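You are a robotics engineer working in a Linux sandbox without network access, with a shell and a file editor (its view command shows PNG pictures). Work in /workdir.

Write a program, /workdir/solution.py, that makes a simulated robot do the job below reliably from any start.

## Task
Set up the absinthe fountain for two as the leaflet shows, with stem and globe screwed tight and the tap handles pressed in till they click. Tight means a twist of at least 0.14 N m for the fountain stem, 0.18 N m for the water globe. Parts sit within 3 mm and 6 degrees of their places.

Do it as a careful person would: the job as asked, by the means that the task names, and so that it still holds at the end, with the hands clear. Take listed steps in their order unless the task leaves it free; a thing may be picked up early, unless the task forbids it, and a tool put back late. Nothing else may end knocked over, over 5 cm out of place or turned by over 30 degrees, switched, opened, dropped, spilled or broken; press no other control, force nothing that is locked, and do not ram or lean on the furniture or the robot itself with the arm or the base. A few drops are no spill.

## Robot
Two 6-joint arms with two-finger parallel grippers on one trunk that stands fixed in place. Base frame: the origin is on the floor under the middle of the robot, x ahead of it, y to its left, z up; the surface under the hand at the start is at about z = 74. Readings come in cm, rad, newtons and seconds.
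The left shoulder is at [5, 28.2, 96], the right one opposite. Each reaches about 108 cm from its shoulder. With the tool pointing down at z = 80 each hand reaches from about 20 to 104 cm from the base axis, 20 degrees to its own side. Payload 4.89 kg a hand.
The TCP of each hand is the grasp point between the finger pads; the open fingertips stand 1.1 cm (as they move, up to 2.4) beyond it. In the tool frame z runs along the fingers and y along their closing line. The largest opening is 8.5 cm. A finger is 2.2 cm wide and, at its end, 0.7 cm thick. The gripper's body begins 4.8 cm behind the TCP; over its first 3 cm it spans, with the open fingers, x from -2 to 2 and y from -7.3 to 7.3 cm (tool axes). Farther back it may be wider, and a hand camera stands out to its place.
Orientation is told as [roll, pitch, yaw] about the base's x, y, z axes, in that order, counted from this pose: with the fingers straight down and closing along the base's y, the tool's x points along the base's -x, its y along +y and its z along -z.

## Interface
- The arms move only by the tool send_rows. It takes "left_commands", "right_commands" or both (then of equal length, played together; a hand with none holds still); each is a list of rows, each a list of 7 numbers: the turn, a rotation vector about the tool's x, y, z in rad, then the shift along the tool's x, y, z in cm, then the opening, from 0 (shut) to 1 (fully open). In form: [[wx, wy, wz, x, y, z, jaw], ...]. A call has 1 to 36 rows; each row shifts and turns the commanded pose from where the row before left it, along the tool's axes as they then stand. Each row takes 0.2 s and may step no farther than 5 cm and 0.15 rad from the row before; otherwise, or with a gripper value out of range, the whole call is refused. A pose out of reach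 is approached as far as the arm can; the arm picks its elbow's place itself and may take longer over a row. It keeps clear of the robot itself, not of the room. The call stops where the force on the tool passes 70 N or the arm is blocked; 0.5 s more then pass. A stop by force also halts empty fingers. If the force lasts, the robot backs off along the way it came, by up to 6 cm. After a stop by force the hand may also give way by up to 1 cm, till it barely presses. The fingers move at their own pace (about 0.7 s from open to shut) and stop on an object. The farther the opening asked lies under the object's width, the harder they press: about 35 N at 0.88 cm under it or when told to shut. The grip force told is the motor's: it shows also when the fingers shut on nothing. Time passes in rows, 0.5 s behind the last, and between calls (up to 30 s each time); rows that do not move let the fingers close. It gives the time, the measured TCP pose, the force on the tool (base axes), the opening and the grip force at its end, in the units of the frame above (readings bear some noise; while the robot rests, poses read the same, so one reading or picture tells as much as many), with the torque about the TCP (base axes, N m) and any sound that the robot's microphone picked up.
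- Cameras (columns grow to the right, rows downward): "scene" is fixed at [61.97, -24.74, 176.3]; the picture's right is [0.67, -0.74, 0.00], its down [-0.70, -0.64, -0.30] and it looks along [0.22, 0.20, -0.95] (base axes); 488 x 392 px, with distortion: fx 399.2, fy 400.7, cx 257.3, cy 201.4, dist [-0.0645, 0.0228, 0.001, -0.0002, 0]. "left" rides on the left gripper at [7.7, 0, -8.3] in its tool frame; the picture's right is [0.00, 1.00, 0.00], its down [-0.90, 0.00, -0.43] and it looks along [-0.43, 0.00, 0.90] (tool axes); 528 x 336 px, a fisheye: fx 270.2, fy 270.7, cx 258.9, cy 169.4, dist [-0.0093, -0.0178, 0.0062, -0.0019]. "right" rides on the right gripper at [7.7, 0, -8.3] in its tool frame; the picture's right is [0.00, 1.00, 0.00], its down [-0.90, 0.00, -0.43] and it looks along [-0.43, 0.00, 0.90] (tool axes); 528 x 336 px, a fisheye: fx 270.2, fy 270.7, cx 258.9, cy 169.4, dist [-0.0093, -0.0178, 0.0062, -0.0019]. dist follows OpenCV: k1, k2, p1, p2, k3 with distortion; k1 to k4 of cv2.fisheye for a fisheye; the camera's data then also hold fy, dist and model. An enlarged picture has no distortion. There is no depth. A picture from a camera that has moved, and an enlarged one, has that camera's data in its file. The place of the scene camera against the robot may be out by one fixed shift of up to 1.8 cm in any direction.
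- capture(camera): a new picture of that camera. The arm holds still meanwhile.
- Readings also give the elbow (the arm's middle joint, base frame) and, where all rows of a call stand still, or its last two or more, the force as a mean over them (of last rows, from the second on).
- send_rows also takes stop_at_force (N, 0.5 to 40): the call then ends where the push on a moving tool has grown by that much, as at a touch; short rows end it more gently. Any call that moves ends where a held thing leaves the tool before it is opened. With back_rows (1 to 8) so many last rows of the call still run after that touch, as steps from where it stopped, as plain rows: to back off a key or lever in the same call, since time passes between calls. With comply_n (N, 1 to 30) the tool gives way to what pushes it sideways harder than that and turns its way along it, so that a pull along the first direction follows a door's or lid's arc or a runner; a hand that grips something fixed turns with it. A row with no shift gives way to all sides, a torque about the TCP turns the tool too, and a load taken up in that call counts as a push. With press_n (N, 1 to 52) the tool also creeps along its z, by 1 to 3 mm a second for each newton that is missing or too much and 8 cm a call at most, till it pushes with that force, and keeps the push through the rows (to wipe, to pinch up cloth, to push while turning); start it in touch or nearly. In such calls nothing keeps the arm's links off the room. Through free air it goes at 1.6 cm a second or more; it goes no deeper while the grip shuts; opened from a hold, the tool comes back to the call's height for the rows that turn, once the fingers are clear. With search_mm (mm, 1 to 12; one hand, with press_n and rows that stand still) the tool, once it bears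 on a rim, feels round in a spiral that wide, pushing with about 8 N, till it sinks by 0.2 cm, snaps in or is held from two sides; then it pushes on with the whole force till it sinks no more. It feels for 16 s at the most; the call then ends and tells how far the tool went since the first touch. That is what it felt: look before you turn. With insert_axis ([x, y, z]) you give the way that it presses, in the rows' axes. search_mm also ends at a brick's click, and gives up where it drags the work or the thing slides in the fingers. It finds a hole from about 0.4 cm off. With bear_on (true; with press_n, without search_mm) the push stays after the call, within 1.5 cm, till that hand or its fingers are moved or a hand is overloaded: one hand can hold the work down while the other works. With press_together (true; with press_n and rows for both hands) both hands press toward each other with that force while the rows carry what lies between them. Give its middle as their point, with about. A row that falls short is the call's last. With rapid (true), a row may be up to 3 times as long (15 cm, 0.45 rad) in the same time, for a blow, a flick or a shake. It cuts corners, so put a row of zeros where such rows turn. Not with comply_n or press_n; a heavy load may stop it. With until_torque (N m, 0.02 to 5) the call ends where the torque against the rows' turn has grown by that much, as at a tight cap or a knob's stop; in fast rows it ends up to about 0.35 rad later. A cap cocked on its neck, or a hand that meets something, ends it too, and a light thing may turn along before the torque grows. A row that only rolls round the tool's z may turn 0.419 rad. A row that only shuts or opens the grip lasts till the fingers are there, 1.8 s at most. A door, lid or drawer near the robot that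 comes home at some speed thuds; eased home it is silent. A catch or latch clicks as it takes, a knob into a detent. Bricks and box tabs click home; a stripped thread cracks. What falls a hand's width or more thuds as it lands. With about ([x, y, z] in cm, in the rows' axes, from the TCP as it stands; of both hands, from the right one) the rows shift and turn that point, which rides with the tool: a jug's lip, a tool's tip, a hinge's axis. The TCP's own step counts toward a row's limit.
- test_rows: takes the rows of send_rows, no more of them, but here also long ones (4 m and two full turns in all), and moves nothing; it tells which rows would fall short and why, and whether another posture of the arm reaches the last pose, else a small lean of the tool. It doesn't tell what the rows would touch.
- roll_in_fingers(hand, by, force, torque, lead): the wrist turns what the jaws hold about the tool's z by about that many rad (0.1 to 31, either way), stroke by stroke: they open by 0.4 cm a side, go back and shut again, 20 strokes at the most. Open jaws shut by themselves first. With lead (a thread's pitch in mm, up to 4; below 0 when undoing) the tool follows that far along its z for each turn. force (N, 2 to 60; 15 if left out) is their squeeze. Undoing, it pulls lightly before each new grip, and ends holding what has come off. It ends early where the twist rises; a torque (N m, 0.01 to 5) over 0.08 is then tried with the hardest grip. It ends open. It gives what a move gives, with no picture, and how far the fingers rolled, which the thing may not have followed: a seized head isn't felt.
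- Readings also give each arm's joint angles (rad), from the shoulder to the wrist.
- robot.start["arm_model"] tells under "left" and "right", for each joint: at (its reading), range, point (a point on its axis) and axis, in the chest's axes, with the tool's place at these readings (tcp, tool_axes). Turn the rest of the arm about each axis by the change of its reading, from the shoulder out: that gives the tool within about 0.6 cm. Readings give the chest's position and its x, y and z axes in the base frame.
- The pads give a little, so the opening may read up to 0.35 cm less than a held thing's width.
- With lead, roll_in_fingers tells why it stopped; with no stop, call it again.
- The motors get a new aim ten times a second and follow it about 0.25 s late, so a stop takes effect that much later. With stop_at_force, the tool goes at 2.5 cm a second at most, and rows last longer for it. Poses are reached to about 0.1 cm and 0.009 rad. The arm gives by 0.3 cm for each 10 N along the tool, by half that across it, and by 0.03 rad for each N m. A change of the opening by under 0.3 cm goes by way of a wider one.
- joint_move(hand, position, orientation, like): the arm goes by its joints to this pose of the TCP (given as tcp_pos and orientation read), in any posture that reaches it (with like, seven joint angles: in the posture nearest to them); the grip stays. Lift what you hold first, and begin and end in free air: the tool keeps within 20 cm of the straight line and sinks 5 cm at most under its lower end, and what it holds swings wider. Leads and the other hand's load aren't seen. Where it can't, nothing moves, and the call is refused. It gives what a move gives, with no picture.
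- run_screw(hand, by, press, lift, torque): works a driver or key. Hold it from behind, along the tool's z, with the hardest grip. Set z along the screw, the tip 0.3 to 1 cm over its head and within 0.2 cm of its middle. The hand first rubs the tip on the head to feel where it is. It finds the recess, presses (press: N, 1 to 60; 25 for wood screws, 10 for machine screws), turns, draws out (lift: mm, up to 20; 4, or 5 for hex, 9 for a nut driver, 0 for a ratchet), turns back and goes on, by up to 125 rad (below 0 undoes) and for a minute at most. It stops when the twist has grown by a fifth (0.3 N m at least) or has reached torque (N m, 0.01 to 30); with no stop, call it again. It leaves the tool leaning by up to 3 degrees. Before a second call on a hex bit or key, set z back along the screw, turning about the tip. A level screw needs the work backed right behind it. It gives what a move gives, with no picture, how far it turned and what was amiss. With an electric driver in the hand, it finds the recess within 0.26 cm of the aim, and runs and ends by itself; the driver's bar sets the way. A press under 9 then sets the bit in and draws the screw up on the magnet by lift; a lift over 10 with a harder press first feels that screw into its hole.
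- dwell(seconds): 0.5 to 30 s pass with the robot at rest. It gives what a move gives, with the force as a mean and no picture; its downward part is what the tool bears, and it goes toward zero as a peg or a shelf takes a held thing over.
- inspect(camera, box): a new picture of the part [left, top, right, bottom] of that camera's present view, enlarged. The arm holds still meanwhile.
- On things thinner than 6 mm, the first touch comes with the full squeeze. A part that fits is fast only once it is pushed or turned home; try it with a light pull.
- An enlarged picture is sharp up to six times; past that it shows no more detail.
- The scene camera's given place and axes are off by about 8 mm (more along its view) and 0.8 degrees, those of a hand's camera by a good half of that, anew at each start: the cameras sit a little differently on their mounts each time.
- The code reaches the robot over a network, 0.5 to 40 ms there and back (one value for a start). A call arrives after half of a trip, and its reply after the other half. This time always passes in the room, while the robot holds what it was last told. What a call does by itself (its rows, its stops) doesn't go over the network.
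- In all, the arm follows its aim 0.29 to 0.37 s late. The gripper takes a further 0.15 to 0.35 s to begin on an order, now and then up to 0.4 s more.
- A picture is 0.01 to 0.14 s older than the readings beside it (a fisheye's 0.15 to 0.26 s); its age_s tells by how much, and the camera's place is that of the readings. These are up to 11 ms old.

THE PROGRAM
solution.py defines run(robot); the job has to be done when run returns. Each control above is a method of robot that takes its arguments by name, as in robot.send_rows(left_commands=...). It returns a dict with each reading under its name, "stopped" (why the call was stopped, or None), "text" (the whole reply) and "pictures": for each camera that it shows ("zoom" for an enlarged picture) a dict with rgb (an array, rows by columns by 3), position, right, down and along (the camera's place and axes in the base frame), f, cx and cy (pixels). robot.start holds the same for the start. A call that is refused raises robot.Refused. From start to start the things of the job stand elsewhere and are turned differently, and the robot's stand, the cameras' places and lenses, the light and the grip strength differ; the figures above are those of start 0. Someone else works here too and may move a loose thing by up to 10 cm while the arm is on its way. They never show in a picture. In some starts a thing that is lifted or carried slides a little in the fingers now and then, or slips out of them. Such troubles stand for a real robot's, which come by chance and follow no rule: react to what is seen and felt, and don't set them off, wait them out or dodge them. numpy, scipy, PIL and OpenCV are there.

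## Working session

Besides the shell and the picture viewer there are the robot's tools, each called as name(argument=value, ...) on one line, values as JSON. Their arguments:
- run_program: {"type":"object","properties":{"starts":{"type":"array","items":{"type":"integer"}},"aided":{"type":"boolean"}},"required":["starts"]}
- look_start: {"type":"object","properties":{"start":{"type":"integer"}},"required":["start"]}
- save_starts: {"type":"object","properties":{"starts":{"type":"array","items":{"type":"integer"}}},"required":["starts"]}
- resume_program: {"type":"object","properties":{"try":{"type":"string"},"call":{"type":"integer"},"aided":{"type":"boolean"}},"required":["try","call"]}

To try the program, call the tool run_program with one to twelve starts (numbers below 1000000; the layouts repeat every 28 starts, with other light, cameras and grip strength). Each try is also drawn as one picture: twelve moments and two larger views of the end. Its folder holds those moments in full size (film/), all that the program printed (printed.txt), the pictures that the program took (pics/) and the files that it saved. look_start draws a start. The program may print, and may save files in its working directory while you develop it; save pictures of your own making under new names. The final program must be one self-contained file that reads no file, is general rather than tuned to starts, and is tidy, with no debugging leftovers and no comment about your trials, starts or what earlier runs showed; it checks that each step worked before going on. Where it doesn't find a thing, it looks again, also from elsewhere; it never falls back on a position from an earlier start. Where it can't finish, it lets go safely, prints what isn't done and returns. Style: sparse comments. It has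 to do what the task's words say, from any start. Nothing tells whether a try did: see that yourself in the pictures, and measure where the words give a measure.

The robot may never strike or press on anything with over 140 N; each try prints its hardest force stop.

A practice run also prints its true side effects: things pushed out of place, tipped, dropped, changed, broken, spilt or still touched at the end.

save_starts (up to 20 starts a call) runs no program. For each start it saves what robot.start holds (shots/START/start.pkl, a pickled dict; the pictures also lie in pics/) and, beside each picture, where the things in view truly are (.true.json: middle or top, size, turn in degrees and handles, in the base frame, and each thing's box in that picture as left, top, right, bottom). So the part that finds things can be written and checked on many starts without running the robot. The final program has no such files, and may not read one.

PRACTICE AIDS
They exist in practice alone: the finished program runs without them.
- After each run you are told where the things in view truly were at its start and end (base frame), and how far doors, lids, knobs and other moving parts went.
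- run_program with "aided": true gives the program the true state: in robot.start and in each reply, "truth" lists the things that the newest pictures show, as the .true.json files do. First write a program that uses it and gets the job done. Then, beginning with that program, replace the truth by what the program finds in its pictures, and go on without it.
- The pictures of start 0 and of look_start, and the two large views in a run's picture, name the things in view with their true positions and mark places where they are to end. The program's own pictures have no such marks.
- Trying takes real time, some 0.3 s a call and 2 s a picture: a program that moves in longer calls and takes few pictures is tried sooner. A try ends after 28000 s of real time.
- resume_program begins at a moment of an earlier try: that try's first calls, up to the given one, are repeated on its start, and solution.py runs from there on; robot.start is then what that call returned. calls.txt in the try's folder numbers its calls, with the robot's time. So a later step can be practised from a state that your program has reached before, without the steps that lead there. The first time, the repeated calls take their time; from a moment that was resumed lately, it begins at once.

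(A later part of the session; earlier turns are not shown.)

```bash
cd /workdir; cat src/i_*.py src/j_*.py
```

```text
# ---------------------------------------------------------------- choosing grips

class Hold:
    """Where the pads take a thing: the contact's place and width, and how far past it the pads end."""

    def __init__(self, z, width, reach, x=0.0, azimuths=(0,), pitches=(0, 12, *range(22, 87, 8)), squeeze=1.0,
                 play=1.0, liked=35, merit=0.0, from_below=False):
        self.point, self.width = vec(x, 0, z), width
        self.shut, self.open = max(width - squeeze, 0), min(width + 2 * play, FULL_OPENING)
        tip = fingertip(width)
        pad = np.mgrid[-1.1:1.1:23j, 0:0:1j, tip - 3.75:tip:76j].reshape(3, -1).T
        self.grips = []
        for azimuth, pitch, roll in itertools.product(azimuths, pitches, (0, math.pi)):
            R = tool_axes(rad(azimuth), rad(pitch), roll)
            height = pad @ R[2] * (-1 if from_below else 1)
            contact = pad[np.abs(height - height.min() - reach) < 0.05].mean(0)
            self.grips.append((self, pose(self.point - R @ contact, R), merit - 0.02 * abs(pitch - liked)))


HOLDS = {
    "stem": [Hold(13.2, 2.3, 1.6, play=1.3)],
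    "bar": [Hold(1.25, 3.6, 1.0, azimuths=range(-36, 37, 18), play=0.8)],
    "handle": [Hold(3.1, 0.6, 0.85, play=0.9, liked=25, merit=0.5), Hold(3.1, 2.54, 0.85, azimuths=(90,), play=0.7)],
    "globe": [Hold(12.6, 5.8, 1.0, pitches=range(14, 105, 8), play=1.35),
              Hold(0.85, 3.2, 0.9, pitches=range(94, 150, 9), from_below=True, liked=110, merit=-3)],
    "basket": [Hold(3.5, 5.8, 0.75, squeeze=0.6, liked=20)],
    "lid": [Hold(3.15, 1.8, 0.95, squeeze=0.7, play=0.8, liked=25)],
    "glass": [Hold(10.2, 5.7, 1.3, squeeze=0.6, play=1.4, liked=50)],
    "spoon": [Hold(0.1, 0.95, 0.8, x=2.4, azimuths=(0, 180), play=0.7, merit=0.3),
              Hold(0.1, 3.4, 0.8, x=-6.3, play=0.6)],
    "sugar": [Hold(0.95, 1.6, 0.7, squeeze=0.4, play=0.7)],
}
# Heights over a part's place: where it starts to enter, and where it is let go.
ENTRY = {"stem": HUB_STUD, "bar": STEM_STUD, "handle": PIN, "globe": STEM_STUD - BAR_Z, "basket": BASKET_DEPTH,
         "lid": LID_PLUG}
RELEASE = {"basket": 0.45, "spoon": 0.08, "sugar": 0.08}
LIFT, HOVER = 2.5, 1.5
TWIST = {"stem": 0.14, "globe": 0.18}
TURN = math.pi / 12


def alike(T, shape):
    """The poses in which the shape looks as it does at T."""
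    count = shape.turns or 24
    return np.array([T @ pose(R=rot_z(2 * math.pi * k / count)) for k in range(count)])


def aligned(T, reference, shape):
    """Of the poses that look like T, the one nearest the reference."""
    a = yaw_of(inv(T) @ reference)
    return T @ pose(R=rot_z(a - wrap(a, 2 * math.pi / shape.turns) if shape.turns else a))


def room_along(world, hand, poses, ways, opening, near, skip=()):
    """The slack at five points of straight ways that start at the poses; negative where the arm cannot follow."""
    T = np.repeat(poses[:, None], 5, 1)
    T[..., :3, 3] += np.reshape(ways, (-1, 1, 3)) * vec(0, 0.15, 0.35, 0.6, 1)[:, None]
    q = joints_for(hand, T).reshape(len(poses), 5, 6)
    free = (joint_room(q).min(1) > 0.08) & (np.abs(np.diff(q, axis=1)).max((1, 2)) < 0.5)
    room = np.full((len(poses), 5), -99.0)
    for k in np.array_split(np.flatnonzero(free), 1 + free.sum() // 60) if free.any() else ():
        room[k] = world.slack(hand, q[k].reshape(-1, 6), opening, skip, near=near).reshape(-1, 5)
    return room


def ways_out(world, hand, tools, opening, near):
    """For tool poses at a thing: the best way to draw the open fingers off it, and the slack on that way."""
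    back, each = -tools[:, :3, 2], np.arange(len(tools))
    ways = 7 * unit([back, back + UP, back * [1, 1, 0] + 0.25 * UP])
    rooms = np.array([room_along(world, hand, tools, way, opening, near) for way in ways])
    best = (rooms[..., 1:].min(-1) + vec(0.1, 0, 0)[:, None]).argmax(0)
    return ways[best, each], rooms[best, each].min(-1)


class Stances:
    """For each hand, grip and like pose of a thing: how good the arm's stance is, and its way out."""

    def __init__(self, world, thing, T, rise, turned_too=True):
        self.grips = [grip for hold in HOLDS[thing.kind] for grip in hold.grips]
        self.merits = np.array([[merit] for _, _, merit in self.grips])
        self.poses, self.rise = alike(T, thing.shape) if turned_too else T[None], rise
        self.tools = np.array([self.poses @ G for _, G, _ in self.grips])
        self.score = np.full((2, *self.tools.shape[:2]), -np.inf)
        self.way_out = np.zeros((*self.score.shape, 3))
        actual, thing.T = thing.T, T
        near = world.touching(thing)
        for (h, hand), hold in itertools.product(enumerate(HANDS), HOLDS[thing.kind]):
            q = joints_for(hand, self.tools).reshape(*self.tools.shape[:2], 6)
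            g, k = np.nonzero((joint_room(q) > 0.12) & np.array([[grip[0] is hold] for grip in self.grips]))
            held = room_along(world, hand, self.tools[g, k], rise * UP, hold.width, near, [thing]).min(1)
            g, k, held = g[held > 0.4], k[held > 0.4], held[held > 0.4]
            self.way_out[h, g, k], room = ways_out(world, hand, self.tools[g, k], hold.open, near)
            room = np.minimum(held, room)
            ease = np.minimum(room, 2) + 2 * np.minimum(joint_room(q[g, k]), 0.55)
            self.score[h, g, k] = np.where(room > 0.4, ease, -np.inf)
        thing.T = actual

    def any(self):
        return np.isfinite(self.score).any()

    def arcs(self):
        """For a round thing: over how many turns, clockwise from each, the grip stays good."""
        good = np.isfinite(self.score)
        return np.cumprod([np.roll(good, n, -1) for n in range(1, 10)], 0).sum(0) * good

    def worth(self, twisting):
        worth = self.score + self.merits
        return np.where((self.arcs() >= 3) & (self.merits > -2), worth + 0.45 * self.arcs(), -np.inf) if twisting else worth

    def rule_out(self, h, g, k):
        """Drops a stance and those close to it."""
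        self.score[h, np.einsum("gkij,ij->gk", self.tools[..., :3, :3], self.tools[g, k, :3, :3]) > 2.8] = -np.inf


class Plan:
    """One grip (the thing's pose in the tool frame) from the thing's pose at the start to a goal."""

    def __init__(self, thing, start, end, h, g, j, k):
        self.thing, self.hand, self.hold, self.grip = thing, HANDS[h], start.grips[g][0], inv(start.grips[g][1])
        self.start, self.goal, self.arc = start.poses[j], end.poses[k], end.arcs()[h, g, k] * TURN
        self.way_in, self.final = start.way_out[h, g, j], False


def best_plan(world, thing, start, end, whim, twisting=False):
    """The best grip that suits both ends and has free ways. whim: how much chance may add to a grip's worth."""
    luck = whim * np.random.default_rng(round(100 * whim)).normal(size=(*start.score.shape[:2], 1))
    for _ in range(8):
        total = end.worth(twisting) + luck + (0 if end is start else start.score.max(-1, keepdims=True))
        if not np.isfinite(total.max()):
            break
        h, g, k = np.unravel_index(total.argmax(), total.shape)
        j = k if end is start else start.score[h, g].argmax()
        plan = Plan(thing, start, end, h, g, j, k)
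        hand, grasp = plan.hand, start.tools[g, j]
        if world.route(hand, world.arms[hand].T, shifted(grasp, plan.way_in), plan.hold.open) is None:
            start.rule_out(h, g, j)
        elif end is not start and world.route(hand, shifted(grasp, LIFT * UP), shifted(end.tools[g, k], end.rise * UP),
                                              plan.hold.width, apply(plan.grip, thing.shape.skin), [thing]) is None:
            end.rule_out(h, g, k)
        else:
            return plan
    return None


def free_spots(world, thing, count):
    """Places on the table with room round them, between the arms and near the thing."""
    cells = table_cells(world, 3) + TABLE_Z * UP
    others = [t for t in world.standing() if t is not thing]
    gap = world.distance(cells + UP, np.full(len(cells), 15.0), others, floor=False)
    gap = np.minimum(gap, world.from_rim(cells)) - np.ptp(thing.shape.box[:, 0]) / 2
    merit = np.minimum(gap, 6) - 0.08 * np.linalg.norm(cells[:, :2] - (62, 0), axis=1)
    merit = np.where(gap > 1.5, merit - 0.03 * np.linalg.norm(cells - thing.middle(), axis=1), -np.inf)
    for _ in range(count):
        if np.isfinite(merit.max()):
            spot = cells[merit.argmax()]
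            merit[np.linalg.norm(cells - spot, axis=1) < 13] = -np.inf
            yield spot


def plan_aside(world, thing, start, onward, whim, later):
    """A grip that stands the thing on a free spot, from which one of the onward grips can take it later."""
    for spot in free_spots(world, thing, 4) if start.any() else ():
        for first in range(0, 24 // len(start.poses), 2):
            T = pose(spot, rot_z(first * TURN))
            if np.isfinite(Stances(later, thing, T, LIFT).score + onward).any():
                plan = best_plan(world, thing, start, Stances(world, thing, T, LIFT), whim)
                if plan is not None:
                    return plan
    return None


def plan_nearer(world, thing, start, whim):
    """A grip that lays a lying thing down as it is, but on a free spot and with its top toward a hand."""
    for spot, lean, hand in itertools.product(free_spots(world, thing, 4), (math.pi, 2.2, -2.2, 1.4, -1.4), HANDS):
        way = spot - arm_foot(hand)
        turn = math.atan2(way[1], way[0]) + lean - math.atan2(thing.T[1, 2], thing.T[0, 2])
        T = shifted(turned(thing.T, turn * UP, thing.middle()), (spot - thing.middle()) * [1, 1, 0])
        if np.isfinite(start.score[HANDS.index(hand)]).any():
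            plan = best_plan(world, thing, start, Stances(world, thing, T, LIFT), whim)
            if plan is not None:
                return plan
    return None


def plan_move(world, thing, goal, whim=0.0):
    """A grip that takes the thing to its goal, or else to a spot from which another grip does."""
    twisting = thing.kind in TWIST
    start = Stances(world, thing, thing.T, LIFT)
    end = Stances(world, thing, shifted(goal, RELEASE.get(thing.kind, 0) * UP), ENTRY.get(thing.kind, 0) + HOVER)
    plan = best_plan(world, thing, start, end, whim, twisting)
    if plan is not None:
        plan.final = True
    elif start.any() and np.isfinite(end.worth(twisting)).any():
        plan = plan_aside(world, thing, start, end.worth(twisting).max(-1, keepdims=True), whim, world)
        if plan is None and tilt_of(thing.T) > 0.3:
            plan = plan_nearer(world, thing, start, whim)
    return plan


def plan_again(world, thing, whim):
    """A grip on a part that sits on its place."""
    stances = Stances(world, thing, thing.T, 0.0)
    return best_plan(world, thing, stances, stances, whim, thing.kind in TWIST)


# ---------------------------------------------------------------- taking, placing and fastening

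IN_FINGERS = vec(0.4, 0.06, 0.4, 0.025, 0.12, 0.025)
IN_PLACE = vec(0.3, 0.3, 0.06, 0.004, 0.004, 0.02)
GIVE = 0.015
LEAD = 0.125 / (2 * math.pi)
# How far over its place a part may stop and yet have entered.
ENTERED = {"stem": 0.88, "bar": 0.35, "handle": 1.1, "globe": 0.8, "basket": 1.2, "lid": 0.3}
PECKS = [0 * UP] + [r * heading(a + 2 * r) for r in (0.1, 0.2) for a in np.arange(5) * 0.8 * math.pi]


def take(rig, plan):
    world, hand, thing = rig.world, plan.hand, plan.thing
    arm = rig.arms[hand]
    arm.opening, arm.plan = plan.hold.open, plan
    planned = plan.start @ inv(plan.grip)
    rig.travel(hand, shifted(planned, plan.way_in))
    if measure(world, [rig.zoom(hand, thing.skin())], thing, freedom_of(thing)) < FAINT:
        raise Lost(thing, "is no longer where it was seen")
    plan.start = aligned(thing.T, plan.start, thing.shape)
    grasp = plan.start @ inv(plan.grip)
    if norm(grasp[:3, 3] - planned[:3, 3]) > 1:
        raise Trouble(f"the {thing.kind} has been shifted")
    if rig.line(hand, shifted(grasp, 0.05 * plan.way_in), 0.5, stop_at_force=4):
        rig.line(hand, shifted(grasp, plan.way_in))
        raise Trouble(f"the fingers met something on their way to the {thing.kind}")
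    rig.settle(hand, apply(plan.grip, plan.hold.point), apply(plan.start, plan.hold.point), 0.09)
    close_on(rig, plan)


def close_on(rig, plan):
    arm, thing, hold = rig.arms[plan.hand], plan.thing, plan.hold
    rig.jaws(plan.hand, hold.shut)
    if not max(hold.shut + 0.14, hold.width - 0.45) < arm.width < hold.width + 0.35:
        let_go(rig, plan)
        raise Trouble(f"the {thing.kind} was not between the fingers as planned")
    grip = inv(arm.T) @ aligned(thing.T, arm.T @ plan.grip, thing.shape)
    arm.load, arm.grip = thing, shifted(grip, vec(0, -apply(grip, hold.point)[1], 0))


def let_go(rig, plan):
    world, hand = rig.world, plan.hand
    arm = rig.arms[hand]
    arm.load = None
    rig.jaws(hand, plan.hold.open)
    way = ways_out(world, hand, arm.T[None], arm.opening, world.touching(plan.thing))[0][0]
    if rig.shift(hand, way, 0.5, stop_at_force=2.5):
        rig.jaws(hand, min(arm.opening + 1, FULL_OPENING))
        rig.shift(hand, way + 2 * UP, 0.5, stop_at_force=5)


def lift(rig, plan):
    if rig.shift(plan.hand, LIFT * UP, 0.4, stop_at_force=12):
        raise Trouble(f"the {plan.thing.kind} does not come away")


def watch(rig, hand, target, skip):
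    """Takes a hand to where its camera sees a point from the side of the other hand's camera."""
    eye = (rig.arms[other(hand)].T @ MOUNT)[None, :3, 3]
    return any(vantage(rig, rig.world.but(arms_apart=apart), hand, target, (24, 32, 42, 54, 68), 0.35, eye, skip)
               for apart in (7, 3))


def close_ups(rig, thing, support):
    near = [] if support is None else support.skin()
    near = [p for p in near if norm(p - thing.middle()) < thing.shape.radius + 7]
    return [rig.zoom(hand, np.vstack([thing.skin(), *near])) for hand in HANDS]


def measure_support(world, views, support):
    before = support.T
    share = measure(world, views, support, IN_PLACE, widest=0.2)
    if support.kind == "base":
        carry_along(world, before)
    if share < FAINT:
        raise Lost(support, "is no longer at its place")


def measure_load(rig, hand, support):
    """Finds how the held thing sits in the fingers, and where the thing under it stands."""
    arm = rig.arms[hand]
    views = close_ups(rig, arm.load, support)
    if measure(rig.world, views, arm.load, IN_FINGERS, arm.T) < FAINT:
        raise Trouble(f"the {arm.load.kind} does not show as it should in the fingers")
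    arm.grip = inv(arm.T) @ arm.load.T
    if support is not None:
        measure_support(rig.world, views, support)


def hold_over(rig, hand, goal, height):
    arm = rig.arms[hand]
    thing = arm.load
    T = shifted(aligned(goal, thing.T, thing.shape), height * UP)
    if rig.line(hand, shifted(T @ inv(arm.grip), arm.aim[:3, 3] - arm.T[:3, 3]), 0.5, stop_at_force=5):
        raise Trouble(f"the {thing.kind} met something over its place")
    point = 0 * UP if thing.kind in ENTRY else thing.shape.middle
    rig.settle(hand, apply(arm.grip, point), apply(T, point), 0.05)


def height_over(thing, goal):
    return thing.middle()[2] - apply(goal, thing.shape.middle)[2]


def lower(rig, hand, depth, force):
    count, aim = max(1, math.ceil(depth / 0.09)), rig.arms[hand].aim
    return rig.follow({hand: [shifted(aim, -UP * depth * k / count) for k in range(1, count + 1)]}, stop_at_force=force)


def give(arm, push=None):
    """The shift that relieves the hand of sideways force and, if asked, leaves it pushing down with that force."""
    excess, z = arm.force * [1, 1, 0] if push is None else arm.force - push * UP, arm.T[:3, 2]
    return 0.8 * GIVE * (excess + (excess @ z) * z)


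def bed(rig, hand, goal):
    """Lowers the held part till it bears on something or hangs where it is let go; returns its height over goal."""
    arm = rig.arms[hand]
    thing, left = arm.load, np.inf
    floor = RELEASE.get(thing.kind, -0.3)
    for _ in range(6):
        stopped = lower(rig, hand, height_over(thing, goal) - floor, 3)
        before, left = left, height_over(thing, goal)
        if not stopped or before - left < 0.08 or left < max(floor, 0) + 0.12:
            break
        rig.follow({hand: [shifted(arm.aim, give(arm) + 0.05 * UP)]})
    return left


def put(rig, plan, place):
    hand, thing, support = plan.hand, plan.thing, place.on.thing
    entry = ENTRY.get(thing.kind, 0)
    goal = aligned(place.goal(), plan.goal, thing.shape)
    rig.travel(hand, shifted(goal @ inv(plan.grip), (entry + HOVER + RELEASE.get(thing.kind, 0)) * UP))
    watch(rig, other(hand), goal[:3, 3] + (entry + 1) * UP, [support])
    measure_load(rig, hand, support)
    hold_over(rig, hand, place.goal(), entry + 0.6)
    for n, peck in enumerate(PECKS if entry else PECKS[:1]):
        if n in (0, 1, 6):
            measure_load(rig, hand, support)
        hold_over(rig, hand, shifted(place.goal(), peck), entry + 0.35)
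        left = bed(rig, hand, place.goal())
        if left < ENTERED.get(thing.kind, 0.35):
            return
        rig.shift(hand, (entry + 0.45 - min(left, entry + 0.2)) * UP, 0.3)
    raise Trouble(f"the {thing.kind} does not go down onto its place")


def set_down(rig, plan, goal):
    hand, thing = plan.hand, plan.thing
    arm = rig.arms[hand]
    if norm(arm.T[:2, 3] - (goal @ inv(plan.grip))[:2, 3]) > 1 or height_over(thing, goal) > 1:
        go_home(rig, [other(hand)])
        rig.travel(hand, shifted(goal @ inv(plan.grip), LIFT * UP))
        watch(rig, other(hand), thing.middle(), [])
        if measure(rig.world, close_ups(rig, thing, None), thing, IN_FINGERS, arm.T) > FAINT:
            arm.grip = inv(arm.T) @ thing.T
        hold_over(rig, hand, goal, 1.4)
    lower(rig, hand, height_over(thing, goal) + 0.4, 2.5)
    let_go(rig, plan)


def twist_on(rig, hand, axis):
    """The torque about an upright axis that the hand meets, in N m."""
    arm, readings = rig.arms[hand], []
    for _ in range(3):
        rig.follow({hand: []})
        readings.append(arm.torque[2] + np.cross(arm.T[:3, 3] - axis, arm.force)[2] / 100)
    return np.mean(readings)


def tighten(rig, plan, axis):
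    """Turns on by small steps, bearing down so that the base stays; returns whether the part is tight."""
    arm, wanted, twists = rig.arms[plan.hand], TWIST[plan.thing.kind], []
    for _ in range(9):
        rig.follow({plan.hand: [turned(shifted(arm.aim, give(arm, 6)), -0.035 * UP, axis)]})
        twists.append(twist_on(rig, plan.hand, axis))
        if twists[-1] > 1.6 * wanted or max(twists[-2:]) < 0.4 * wanted:
            break
    return twists[-1] > 1.6 * wanted or np.mean(twists[-4:]) > 1.25 * wanted


def screw(rig, plan, goal):
    """Turns the part clockwise, stroke by stroke, following its thread down."""
    hand, thing = plan.hand, plan.thing
    arm = rig.arms[hand]
    axis, first, sink = apply(thing.T, plan.hold.point), arm.aim, max(height_over(thing, goal), 0)
    angles = plan.arc * eased(plan.arc, 0.1, 0.04)
    for _ in range(math.ceil(50 / plan.arc)):
        way = [shifted(turned(first, -a * UP, axis), -min(LEAD * a, sink) * UP) for a in angles]
        stopped = rig.follow({hand: way}, until_torque=0.11)
        turn = yaw_of(first @ inv(arm.aim))
        if stopped and turn < plan.arc - 0.25 and tighten(rig, plan, axis):
            return
        first, sink = shifted(first, -min(LEAD * turn, sink) * UP), max(sink - LEAD * turn, 0)
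        turn, arm.load = yaw_of(first @ inv(arm.aim)), None
        rig.jaws(hand, plan.hold.open)
        rig.follow({hand: [turned(first, (s - 1) * turn * UP, axis) for s in eased(turn, 0.14, 0.05)]})
        close_on(rig, plan)
    raise Trouble(f"the {thing.kind} does not get tight")


def press(rig, plan, goal, clicks):
    """Pushes the handle down, harder by degrees, till it clicks."""
    arm = rig.arms[plan.hand]
    for _ in range(24):
        if rig.clicks > clicks or arm.force[2] > 42 or height_over(plan.thing, goal) + 2 * GIVE * arm.force[2] < -0.6:
            break
        rig.follow({plan.hand: [shifted(arm.aim, give(arm, arm.force[2] + 6))]}, still=3)
    for _ in range(3):
        if arm.force[2] > 3:
            rig.follow({plan.hand: [shifted(arm.aim, give(arm, 0))]})
    if rig.clicks == clicks:
        raise Trouble("the handle did not click")
```

```bash
cd /workdir; cat src/k_*.py; cat tools/ex5.py
```

```text
# ---------------------------------------------------------------- the job

class Place:
    """Where the leaflet puts a part: its pose in the base's frame, and the place that it rests on."""

    def __init__(self, kind, on, x, y, z, yaw=0.0):
        self.kind, self.on, self.local = kind, on, pose((x, y, z), rot_z(yaw))
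        self.thing, self.fast, self.done, self.retries = None, False, False, 0

    def drawn(self):
        return self.thing.T if self.on is None else self.on.drawn() @ inv(self.on.local) @ self.local

    def goal(self):
        drawn, support = self.drawn(), self.on.thing
        carried = aligned(support.T, self.on.drawn(), support.shape) @ inv(self.on.local) @ self.local
        if self.kind == "handle":
            return carried
        return shifted(drawn, (carried[:3, 3] - drawn[:3, 3]) * (1 if self.kind in ENTRY else vec(0.5, 0.5, 1)))

    def miss(self):
        """How far the part is from its place: the shift of its middle, and the turn."""
        shape, goal = self.thing.shape, self.goal()
        T = aligned(self.thing.T, goal, shape)
        return apply(T, shape.middle) - apply(goal, shape.middle), rotvec(T[:3, :3] @ goal[:3, :3].T)

    def entered(self):
        shift = self.miss()[0]
        return self.kind in ("stem", "bar", "handle", "globe") and norm(shift[:2]) < 0.6 and shift[2] < ENTERED[self.kind]

    def met(self):
        """Whether the part is well within its tolerance; after some retries, just within will do."""
        (shift, turn), ease = self.miss(), min(self.retries, 3)
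        near = norm(shift * (vec(0.4, 0.4, 0.8) if self.kind in ENTRY else vec(1, 1, 0.6))) < 0.2 + 0.03 * ease
        return near and norm(turn) < rad(4 + 0.5 * ease) and (self.kind != "bar" or abs(turn[2]) < rad(1.7 + ease))


def leaflet_places(base):
    root = Place("base", None, 0, 0, 0)
    root.thing = base
    stem = Place("stem", root, 0, 0, HUB_Z)
    bar = Place("bar", stem, 0, 0, HUB_Z + STEM_Z)
    top = HUB_Z + STEM_Z + BAR_Z
    ends = sorted((1, -1), key=lambda end: -apply(base.T, (end, 0, 0))[0])
    handles = [Place("handle", bar, end * SOCKET_X, 0, top - PIN) for end in ends]
    globe = Place("globe", stem, 0, 0, top)
    basket = Place("basket", globe, 0, 0, top + GLOBE_Z - BASKET_DEPTH)
    lid = Place("lid", basket, 0, 0, basket.local[2, 3] + BASKET_Z - LID_PLUG)
    rim = COASTER_Z + GLASS_Z
    glasses = [Place("glass", root, end * COASTER_X, 0, COASTER_Z) for end in ends]
    spoons = [Place("spoon", on, on.local[0, 3], -SPOON_OFFSET, rim, -math.pi / 2) for on in glasses]
    sugars = [Place("sugar", on, on.local[0, 3], 0, rim + SPOON_Z) for on in spoons]
    return [stem, bar, *handles, globe, basket, lid, *glasses, *spoons, *sugars]


def loose_parts(world, place):
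    parts = [t for t in world.all(place.kind) if not t.placed]
    return sorted(parts, key=lambda t: norm(t.middle() - place.drawn()[:3, 3]))


def first_plan(world, place, goal, whim=0.0):
    plans = (plan_move(world, thing, goal, whim) for thing in loose_parts(world, place))
    return next((plan for plan in plans if plan is not None), None)


def trapped_parts(world, places):
    """The loose parts that the growing fountain will shut in, each with the world as it will then be."""
    ahead, trapped = world.copy(), {}
    for n, place in enumerate(p for p in places if p.thing is None):
        plan = first_plan(ahead, place, place.drawn()) if n else None
        thing = loose_parts(ahead, place)[0] if plan is None else plan.thing
        if n and plan is None:
            trapped[world.things[ahead.things.index(thing)]] = ahead.copy()
        thing.T, thing.placed = place.drawn(), True
    return trapped


class Job:
    def __init__(self, robot):
        self.world = World()
        self.rig = Rig(robot, self.world)
        self.places, self.trapped = [], None

    def undone(self):
        return [place for place in self.places if not place.done]

    def free_hands(self):
        """A part that is on its place stays there; any other goes back to where it was taken."""
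        for arm in self.world.arms.values():
            if arm.load is not None and arm.load.placed:
                let_go(self.rig, arm.plan)
            elif arm.load is not None:
                set_down(self.rig, arm.plan, arm.plan.start)
        go_home(self.rig)

    def doubt(self, thing):
        """A part on the fountain is to be looked at again; a loose one is to be searched for."""
        for place in self.places:
            if place.thing is thing and thing.placed:
                place.done = False
            elif place.thing is thing:
                place.thing, place.fast, place.done = None, False, False
        if not thing.placed and thing.kind != "base":
            self.world.things.remove(thing)
            self.world.missing.append((thing.kind, thing.middle()))

    def check(self, place):
        """Measures a part on its place against what it rests on."""
        world, thing, support = self.world, place.thing, place.on.thing
        views = close_ups(self.rig, thing, support)
        measure_support(world, views, support)
        if thing.kind in TWIST:
            thing.T = shifted(place.goal(), np.clip(height_over(thing, place.goal()), 0, 0.6) * UP)
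        share = measure(world, views, thing, vec(0.3, 0.3, 0.3, 0.03, 0.03, 0.15), widest=0.25)
        place.done = share > FAINT and place.fast and place.met()
        if place.done and thing.kind in ENTRY:
            thing.T = turned(place.goal(), place.miss()[1] * UP * (thing.shape.turns > 0), place.goal()[:3, 3])
            for above in self.places:
                if above.on is place and above.done:
                    above.thing.T = above.goal()
        return share > FAINT

    def look_again(self, place):
        rig, thing, skip = self.rig, place.thing, [place.thing, place.on.thing]
        first, second = sorted(HANDS, key=lambda hand: norm(arm_foot(hand) - thing.middle()))
        vantage(rig, self.world, first, thing.middle(), (26, 34, 44), 0.6, skip=skip)
        watch(rig, second, thing.middle(), skip)
        if not self.check(place):
            thing.placed = False
            raise Lost(thing, "is no longer at its place")
        go_home(rig)

    def fasten(self, plan, place, clicks):
        rig, thing = self.rig, plan.thing
        place.thing, thing.placed = thing, True
        if thing.kind in TWIST:
            go_home(rig, [other(plan.hand)])
            screw(rig, plan, place.goal())
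        elif thing.kind == "handle" and not place.fast:
            press(rig, plan, place.goal(), clicks)
        place.fast = True
        let_go(rig, plan)
        if thing.kind not in TWIST:
            thing.T = aligned(place.goal(), thing.T, thing.shape)
            self.check(place)
        if thing.kind in ("handle", "globe"):
            bar = next(p for p in self.places if p.kind == "bar")
            bar.done = thing.kind == "handle" and bar.met()

    def mend(self, place, whim):
        """Grips a part that sits on its place once more, turns it right and fastens it."""
        rig, thing = self.rig, place.thing
        plan = plan_again(self.world, thing, whim)
        if plan is None:
            raise Trouble(f"no hand can get at the {thing.kind}")
        take(rig, plan)
        clicks, aim = rig.clicks, rig.arms[plan.hand].aim
        if thing.shape.turns:
            rig.line(plan.hand, turned(aim, -place.miss()[1] * UP, thing.middle()), 0.3, until_torque=0.12)
        watch(rig, other(plan.hand), thing.middle(), [place.on.thing])
        self.fasten(plan, place, clicks)

    def install(self, place, whim):
        rig, thing = self.rig, place.thing
        if thing is None:
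            plan = first_plan(self.world, place, place.goal(), whim)
        else:
            plan = plan_move(self.world, thing, place.goal(), whim)
        if plan is None:
            raise Trouble(f"no grip takes the {place.kind} to its place")
        take(rig, plan)
        place.thing, place.fast, plan.thing.placed = None, False, False
        lift(rig, plan)
        if plan.final:
            clicks = rig.clicks
            put(rig, plan, place)
            self.fasten(plan, place, clicks)
        else:
            set_down(rig, plan, plan.goal)

    def rescue(self, whim):
        """Moves a part out from behind the fountain while a hand still gets there; returns whether it did."""
        for thing, later in self.trapped.items():
            plan = plan_aside(self.world, thing, Stances(self.world, thing, thing.T, LIFT), 0, whim, later)
            if plan is not None:
                take(self.rig, plan)
                lift(self.rig, plan)
                set_down(self.rig, plan, plan.goal)
                del self.trapped[thing]
                return True
        return False

    def advance(self, whim):
        """Does what comes next, going by the state that things are in."""
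        rig, world = self.rig, self.world
        self.free_hands()
        check_base(rig)
        while world.missing:
            search(rig, *world.missing[-1])
            world.missing.pop()
            self.trapped = None
        place = self.undone()[0]
        if place.thing is not None:
            self.look_again(place)
            if not place.done:
                place.retries += 1
                (self.mend if place.entered() else self.install)(place, whim)
            return
        if self.trapped is None:
            self.trapped = trapped_parts(world, self.places)
        self.trapped = {thing: later for thing, later in self.trapped.items() if not thing.placed}
        if not self.rescue(whim):
            self.install(place, whim)


def run(robot):
    job, goes = Job(robot), collections.Counter()
    try:
        survey(job.rig)
    except (Trouble, robot.Refused) as trouble:
        print(f"Nothing is done: {trouble}")
        return
    job.places, troubles = leaflet_places(job.world.one("base")), collections.Counter()
    while job.undone() and goes[job.undone()[0]] < 12:
        place = job.undone()[0]
        goes[place] += 1
        try:
            job.advance(0.4 * troubles[place])
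        except (Trouble, robot.Refused) as trouble:
            print(f"At the {place.kind}: {trouble}")
            troubles[place] += 1
            if isinstance(trouble, Lost):
                job.doubt(trouble.thing)
    try:
        job.free_hands()
    except (Trouble, robot.Refused) as trouble:
        print(f"The hands are not clear: {trouble}")
    print("Not done: " + ", ".join(place.kind for place in job.undone()) if job.undone() else "The fountain is set up.")


import pickle, time, json, traceback, os
def f2(a,n=2): return np.round(np.array(a,float),n).tolist()
TAG=['']; NPIC=[0]; VERB=[1]
KIND={'fountain base':'base','fountain stem':'stem','tap crossbar':'bar','tap handle':'handle','water globe':'globe','ice basket':'basket','fountain lid':'lid','absinthe glass':'glass','slotted spoon':'spoon','sugar cube':'sugar','peg board':'board','drying block':'drying block','spoon rest':'spoon rest','leaflet':'leaflet'}
DBG=open('dbg.txt','w',buffering=1); SPY=[]
def dbg(*a): print(f'[{SPY[0].n} {SPY[0].t:.0f}s]',*a,file=DBG)
T00=time.time()
class Spy:
    def __init__(s,robot): s.robot=robot; s.start=robot.start; s.truth=robot.start.get('truth',[]); s.n=0; s.t=0; s.Refused=robot.Refused; SPY[:]=[s]
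    def __getattr__(s,name):
        f=getattr(s.robot,name)
        def call(**kw):
            r=f(**kw); s.n+=1; s.t=r.get('time',s.t)
            if 'truth' in r and name in('capture','inspect'): s.truth=r['truth']
            if name not in('capture','inspect'):
                hands=[h for h in HANDS if h+'_commands' in kw] or [kw.get('hand','left')]; h=hands[0]
                opts={k:(f2(v) if isinstance(v,list) else v) for k,v in kw.items() if 'commands' not in k}
                extra=[l for l in r['text'].split('\n') if l and not l.startswith(('left','right','time','chest','truth','- ','Truth'))]
                dbg('  .',h[0],len(kw.get(h+'_commands',[])),opts or '',f2(r[h+'_tcp_pos']),'F',f2(r.get(h+'_mean force',r[h+'_ft_force']),1),'T',f2(r[h+'_ft_torque']),'w',r[h+'_gripper_width'],r[h+'_gripper_force'],r['stopped'] or '',' '.join(extra)[:260])
            return r
        return call
_view=Rig.view
def _logview(rig,camera,picture):
    v=_view(rig,camera,picture)
    if picture is not rig.robot.start['pictures'][camera]:
        pic={k:x for k,x in picture.items()}
        with open('log.pk','ab') as f:
            pickle.dump(dict(tag=TAG[0],cam=camera,pic=pic,tool=v.tool,opening=v.opening,others=v.others,truth=rig.robot.truth,T=v.T,call=rig.robot.n,
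                table=rig.world.table,things=[(t.kind,t.T) for t in rig.world.things]),f)
        v.index=NPIC[0]; NPIC[0]+=1
    return v
Rig.view=_logview
def terr(t):
    c=[u for u in SPY[0].truth if KIND.get(u['name'])==t.kind]
    if not c: return ''
    u=min(c,key=lambda u:norm(u['centre']-t.middle()))
    dy=math.degrees(wrap(yaw_of(t.T)-rad(u['yaw']),2*math.pi/t.shape.turns)) if t.shape.turns else 0
    return f"err {f2(t.middle()-u['centre'])} yaw {dy:.0f} tilt {math.degrees(tilt_of(t.T)):.1f}/{u['tilt']}"
_fit=fit
def fit(world,views,thing,freedom,widest,frame=None):
    T=thing.T; m=thing.middle(); s=_fit(world,views,thing,freedom,widest,frame)
    if len(views)<4: dbg('fit',thing.kind,[v.index for v in views],f'share {s:.2f} moved',f2(thing.middle()-m),f'{math.degrees(norm(rotvec((inv(T)@thing.T)[:3,:3]))):.1f}deg',terr(thing))
    return s
def traced(name,owner=None):
    f=globals()[name] if owner is None else getattr(owner,name)
    def g(*a,**k):
        P=[x for x in a if isinstance(x,Plan)]
        if P and name=='take':
            p=P[0]; G=inv(p.grip); dbg('PLAN',p.thing.kind,p.hand,f'pitch {math.degrees(math.acos(-G[2,2])):.0f}','flip' if G[2,0]>1e-3 else '',f'hold {HOLDS[p.thing.kind].index(p.hold)} arc {math.degrees(p.arc):.0f}',p.final,'at',f2(p.thing.middle(),1),f'wall {time.time()-T00:.0f} cpu {time.process_time():.0f}')
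        else: dbg('>',name)
        TAG[0]=name
        r=f(*a,**k)
        if name in('bed','watch','tighten','twist_on'): dbg('<',name,r if isinstance(r,bool) else f2(r,3))
        if name=='check': dbg('< CHECK',a[1].kind,'seen',r,'done',a[1].done,'miss',f2(a[1].miss()[0]),f2(np.degrees(a[1].miss()[1]),1))
        if name=='survey':
            for t in a[0].world.things: dbg('   found',t.kind,f2(t.middle(),1),terr(t))
            dbg('   missing',a[0].world.missing)
        return r
    if owner is None: globals()[name]=g
    else: setattr(owner,name,g)
for _n in ('take','put','set_down','screw','press','watch','let_go','survey','bed','tighten','twist_on','search','check_base','measure_load'): traced(_n)
for _n in ('check','look_again','mend'): traced(_n,Job)
_advance=Job.advance; BAD=collections.Counter(); LIMIT=[3,1700]
def advance(job,whim):
    place=job.undone()[0]
    if job.rig.robot.t>LIMIT[1]:
        dbg('TIME CAP'); print('time cap; undone',[p.kind for p in job.undone()]); job.places=[p for p in job.places if p.done]; return
    if BAD[place]>=LIMIT[0] or place.retries>=LIMIT[0]:
        gone=[place]
        for p in job.places:
            if p.on in gone and not p.done and not (p.on.thing is not None and p.on.thing.placed): gone.append(p)
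        print('dropped',[p.kind for p in gone]); dbg('DROPPED',[p.kind for p in gone])
        for p in gone:
            if p.thing is not None and p.thing.placed: p.done=True
            else: job.places.remove(p)
        job.world.missing.clear()
        return
    try: _advance(job,whim)
    except (Trouble,job.rig.robot.Refused) as e:
        BAD[place]+=1; dbg('TROUBLE',place.kind,e)
        if 'does not go down' in str(e) and place.kind in ENTERED: ENTERED[place.kind]+=0.4
        raise
    except Exception as e:
        BAD[place]+=1; dbg('BUG',traceback.format_exc()); raise Trouble(f'BUG {e!r}')
Job.advance=advance
_run=run
def run(robot): _run(Spy(robot))
```

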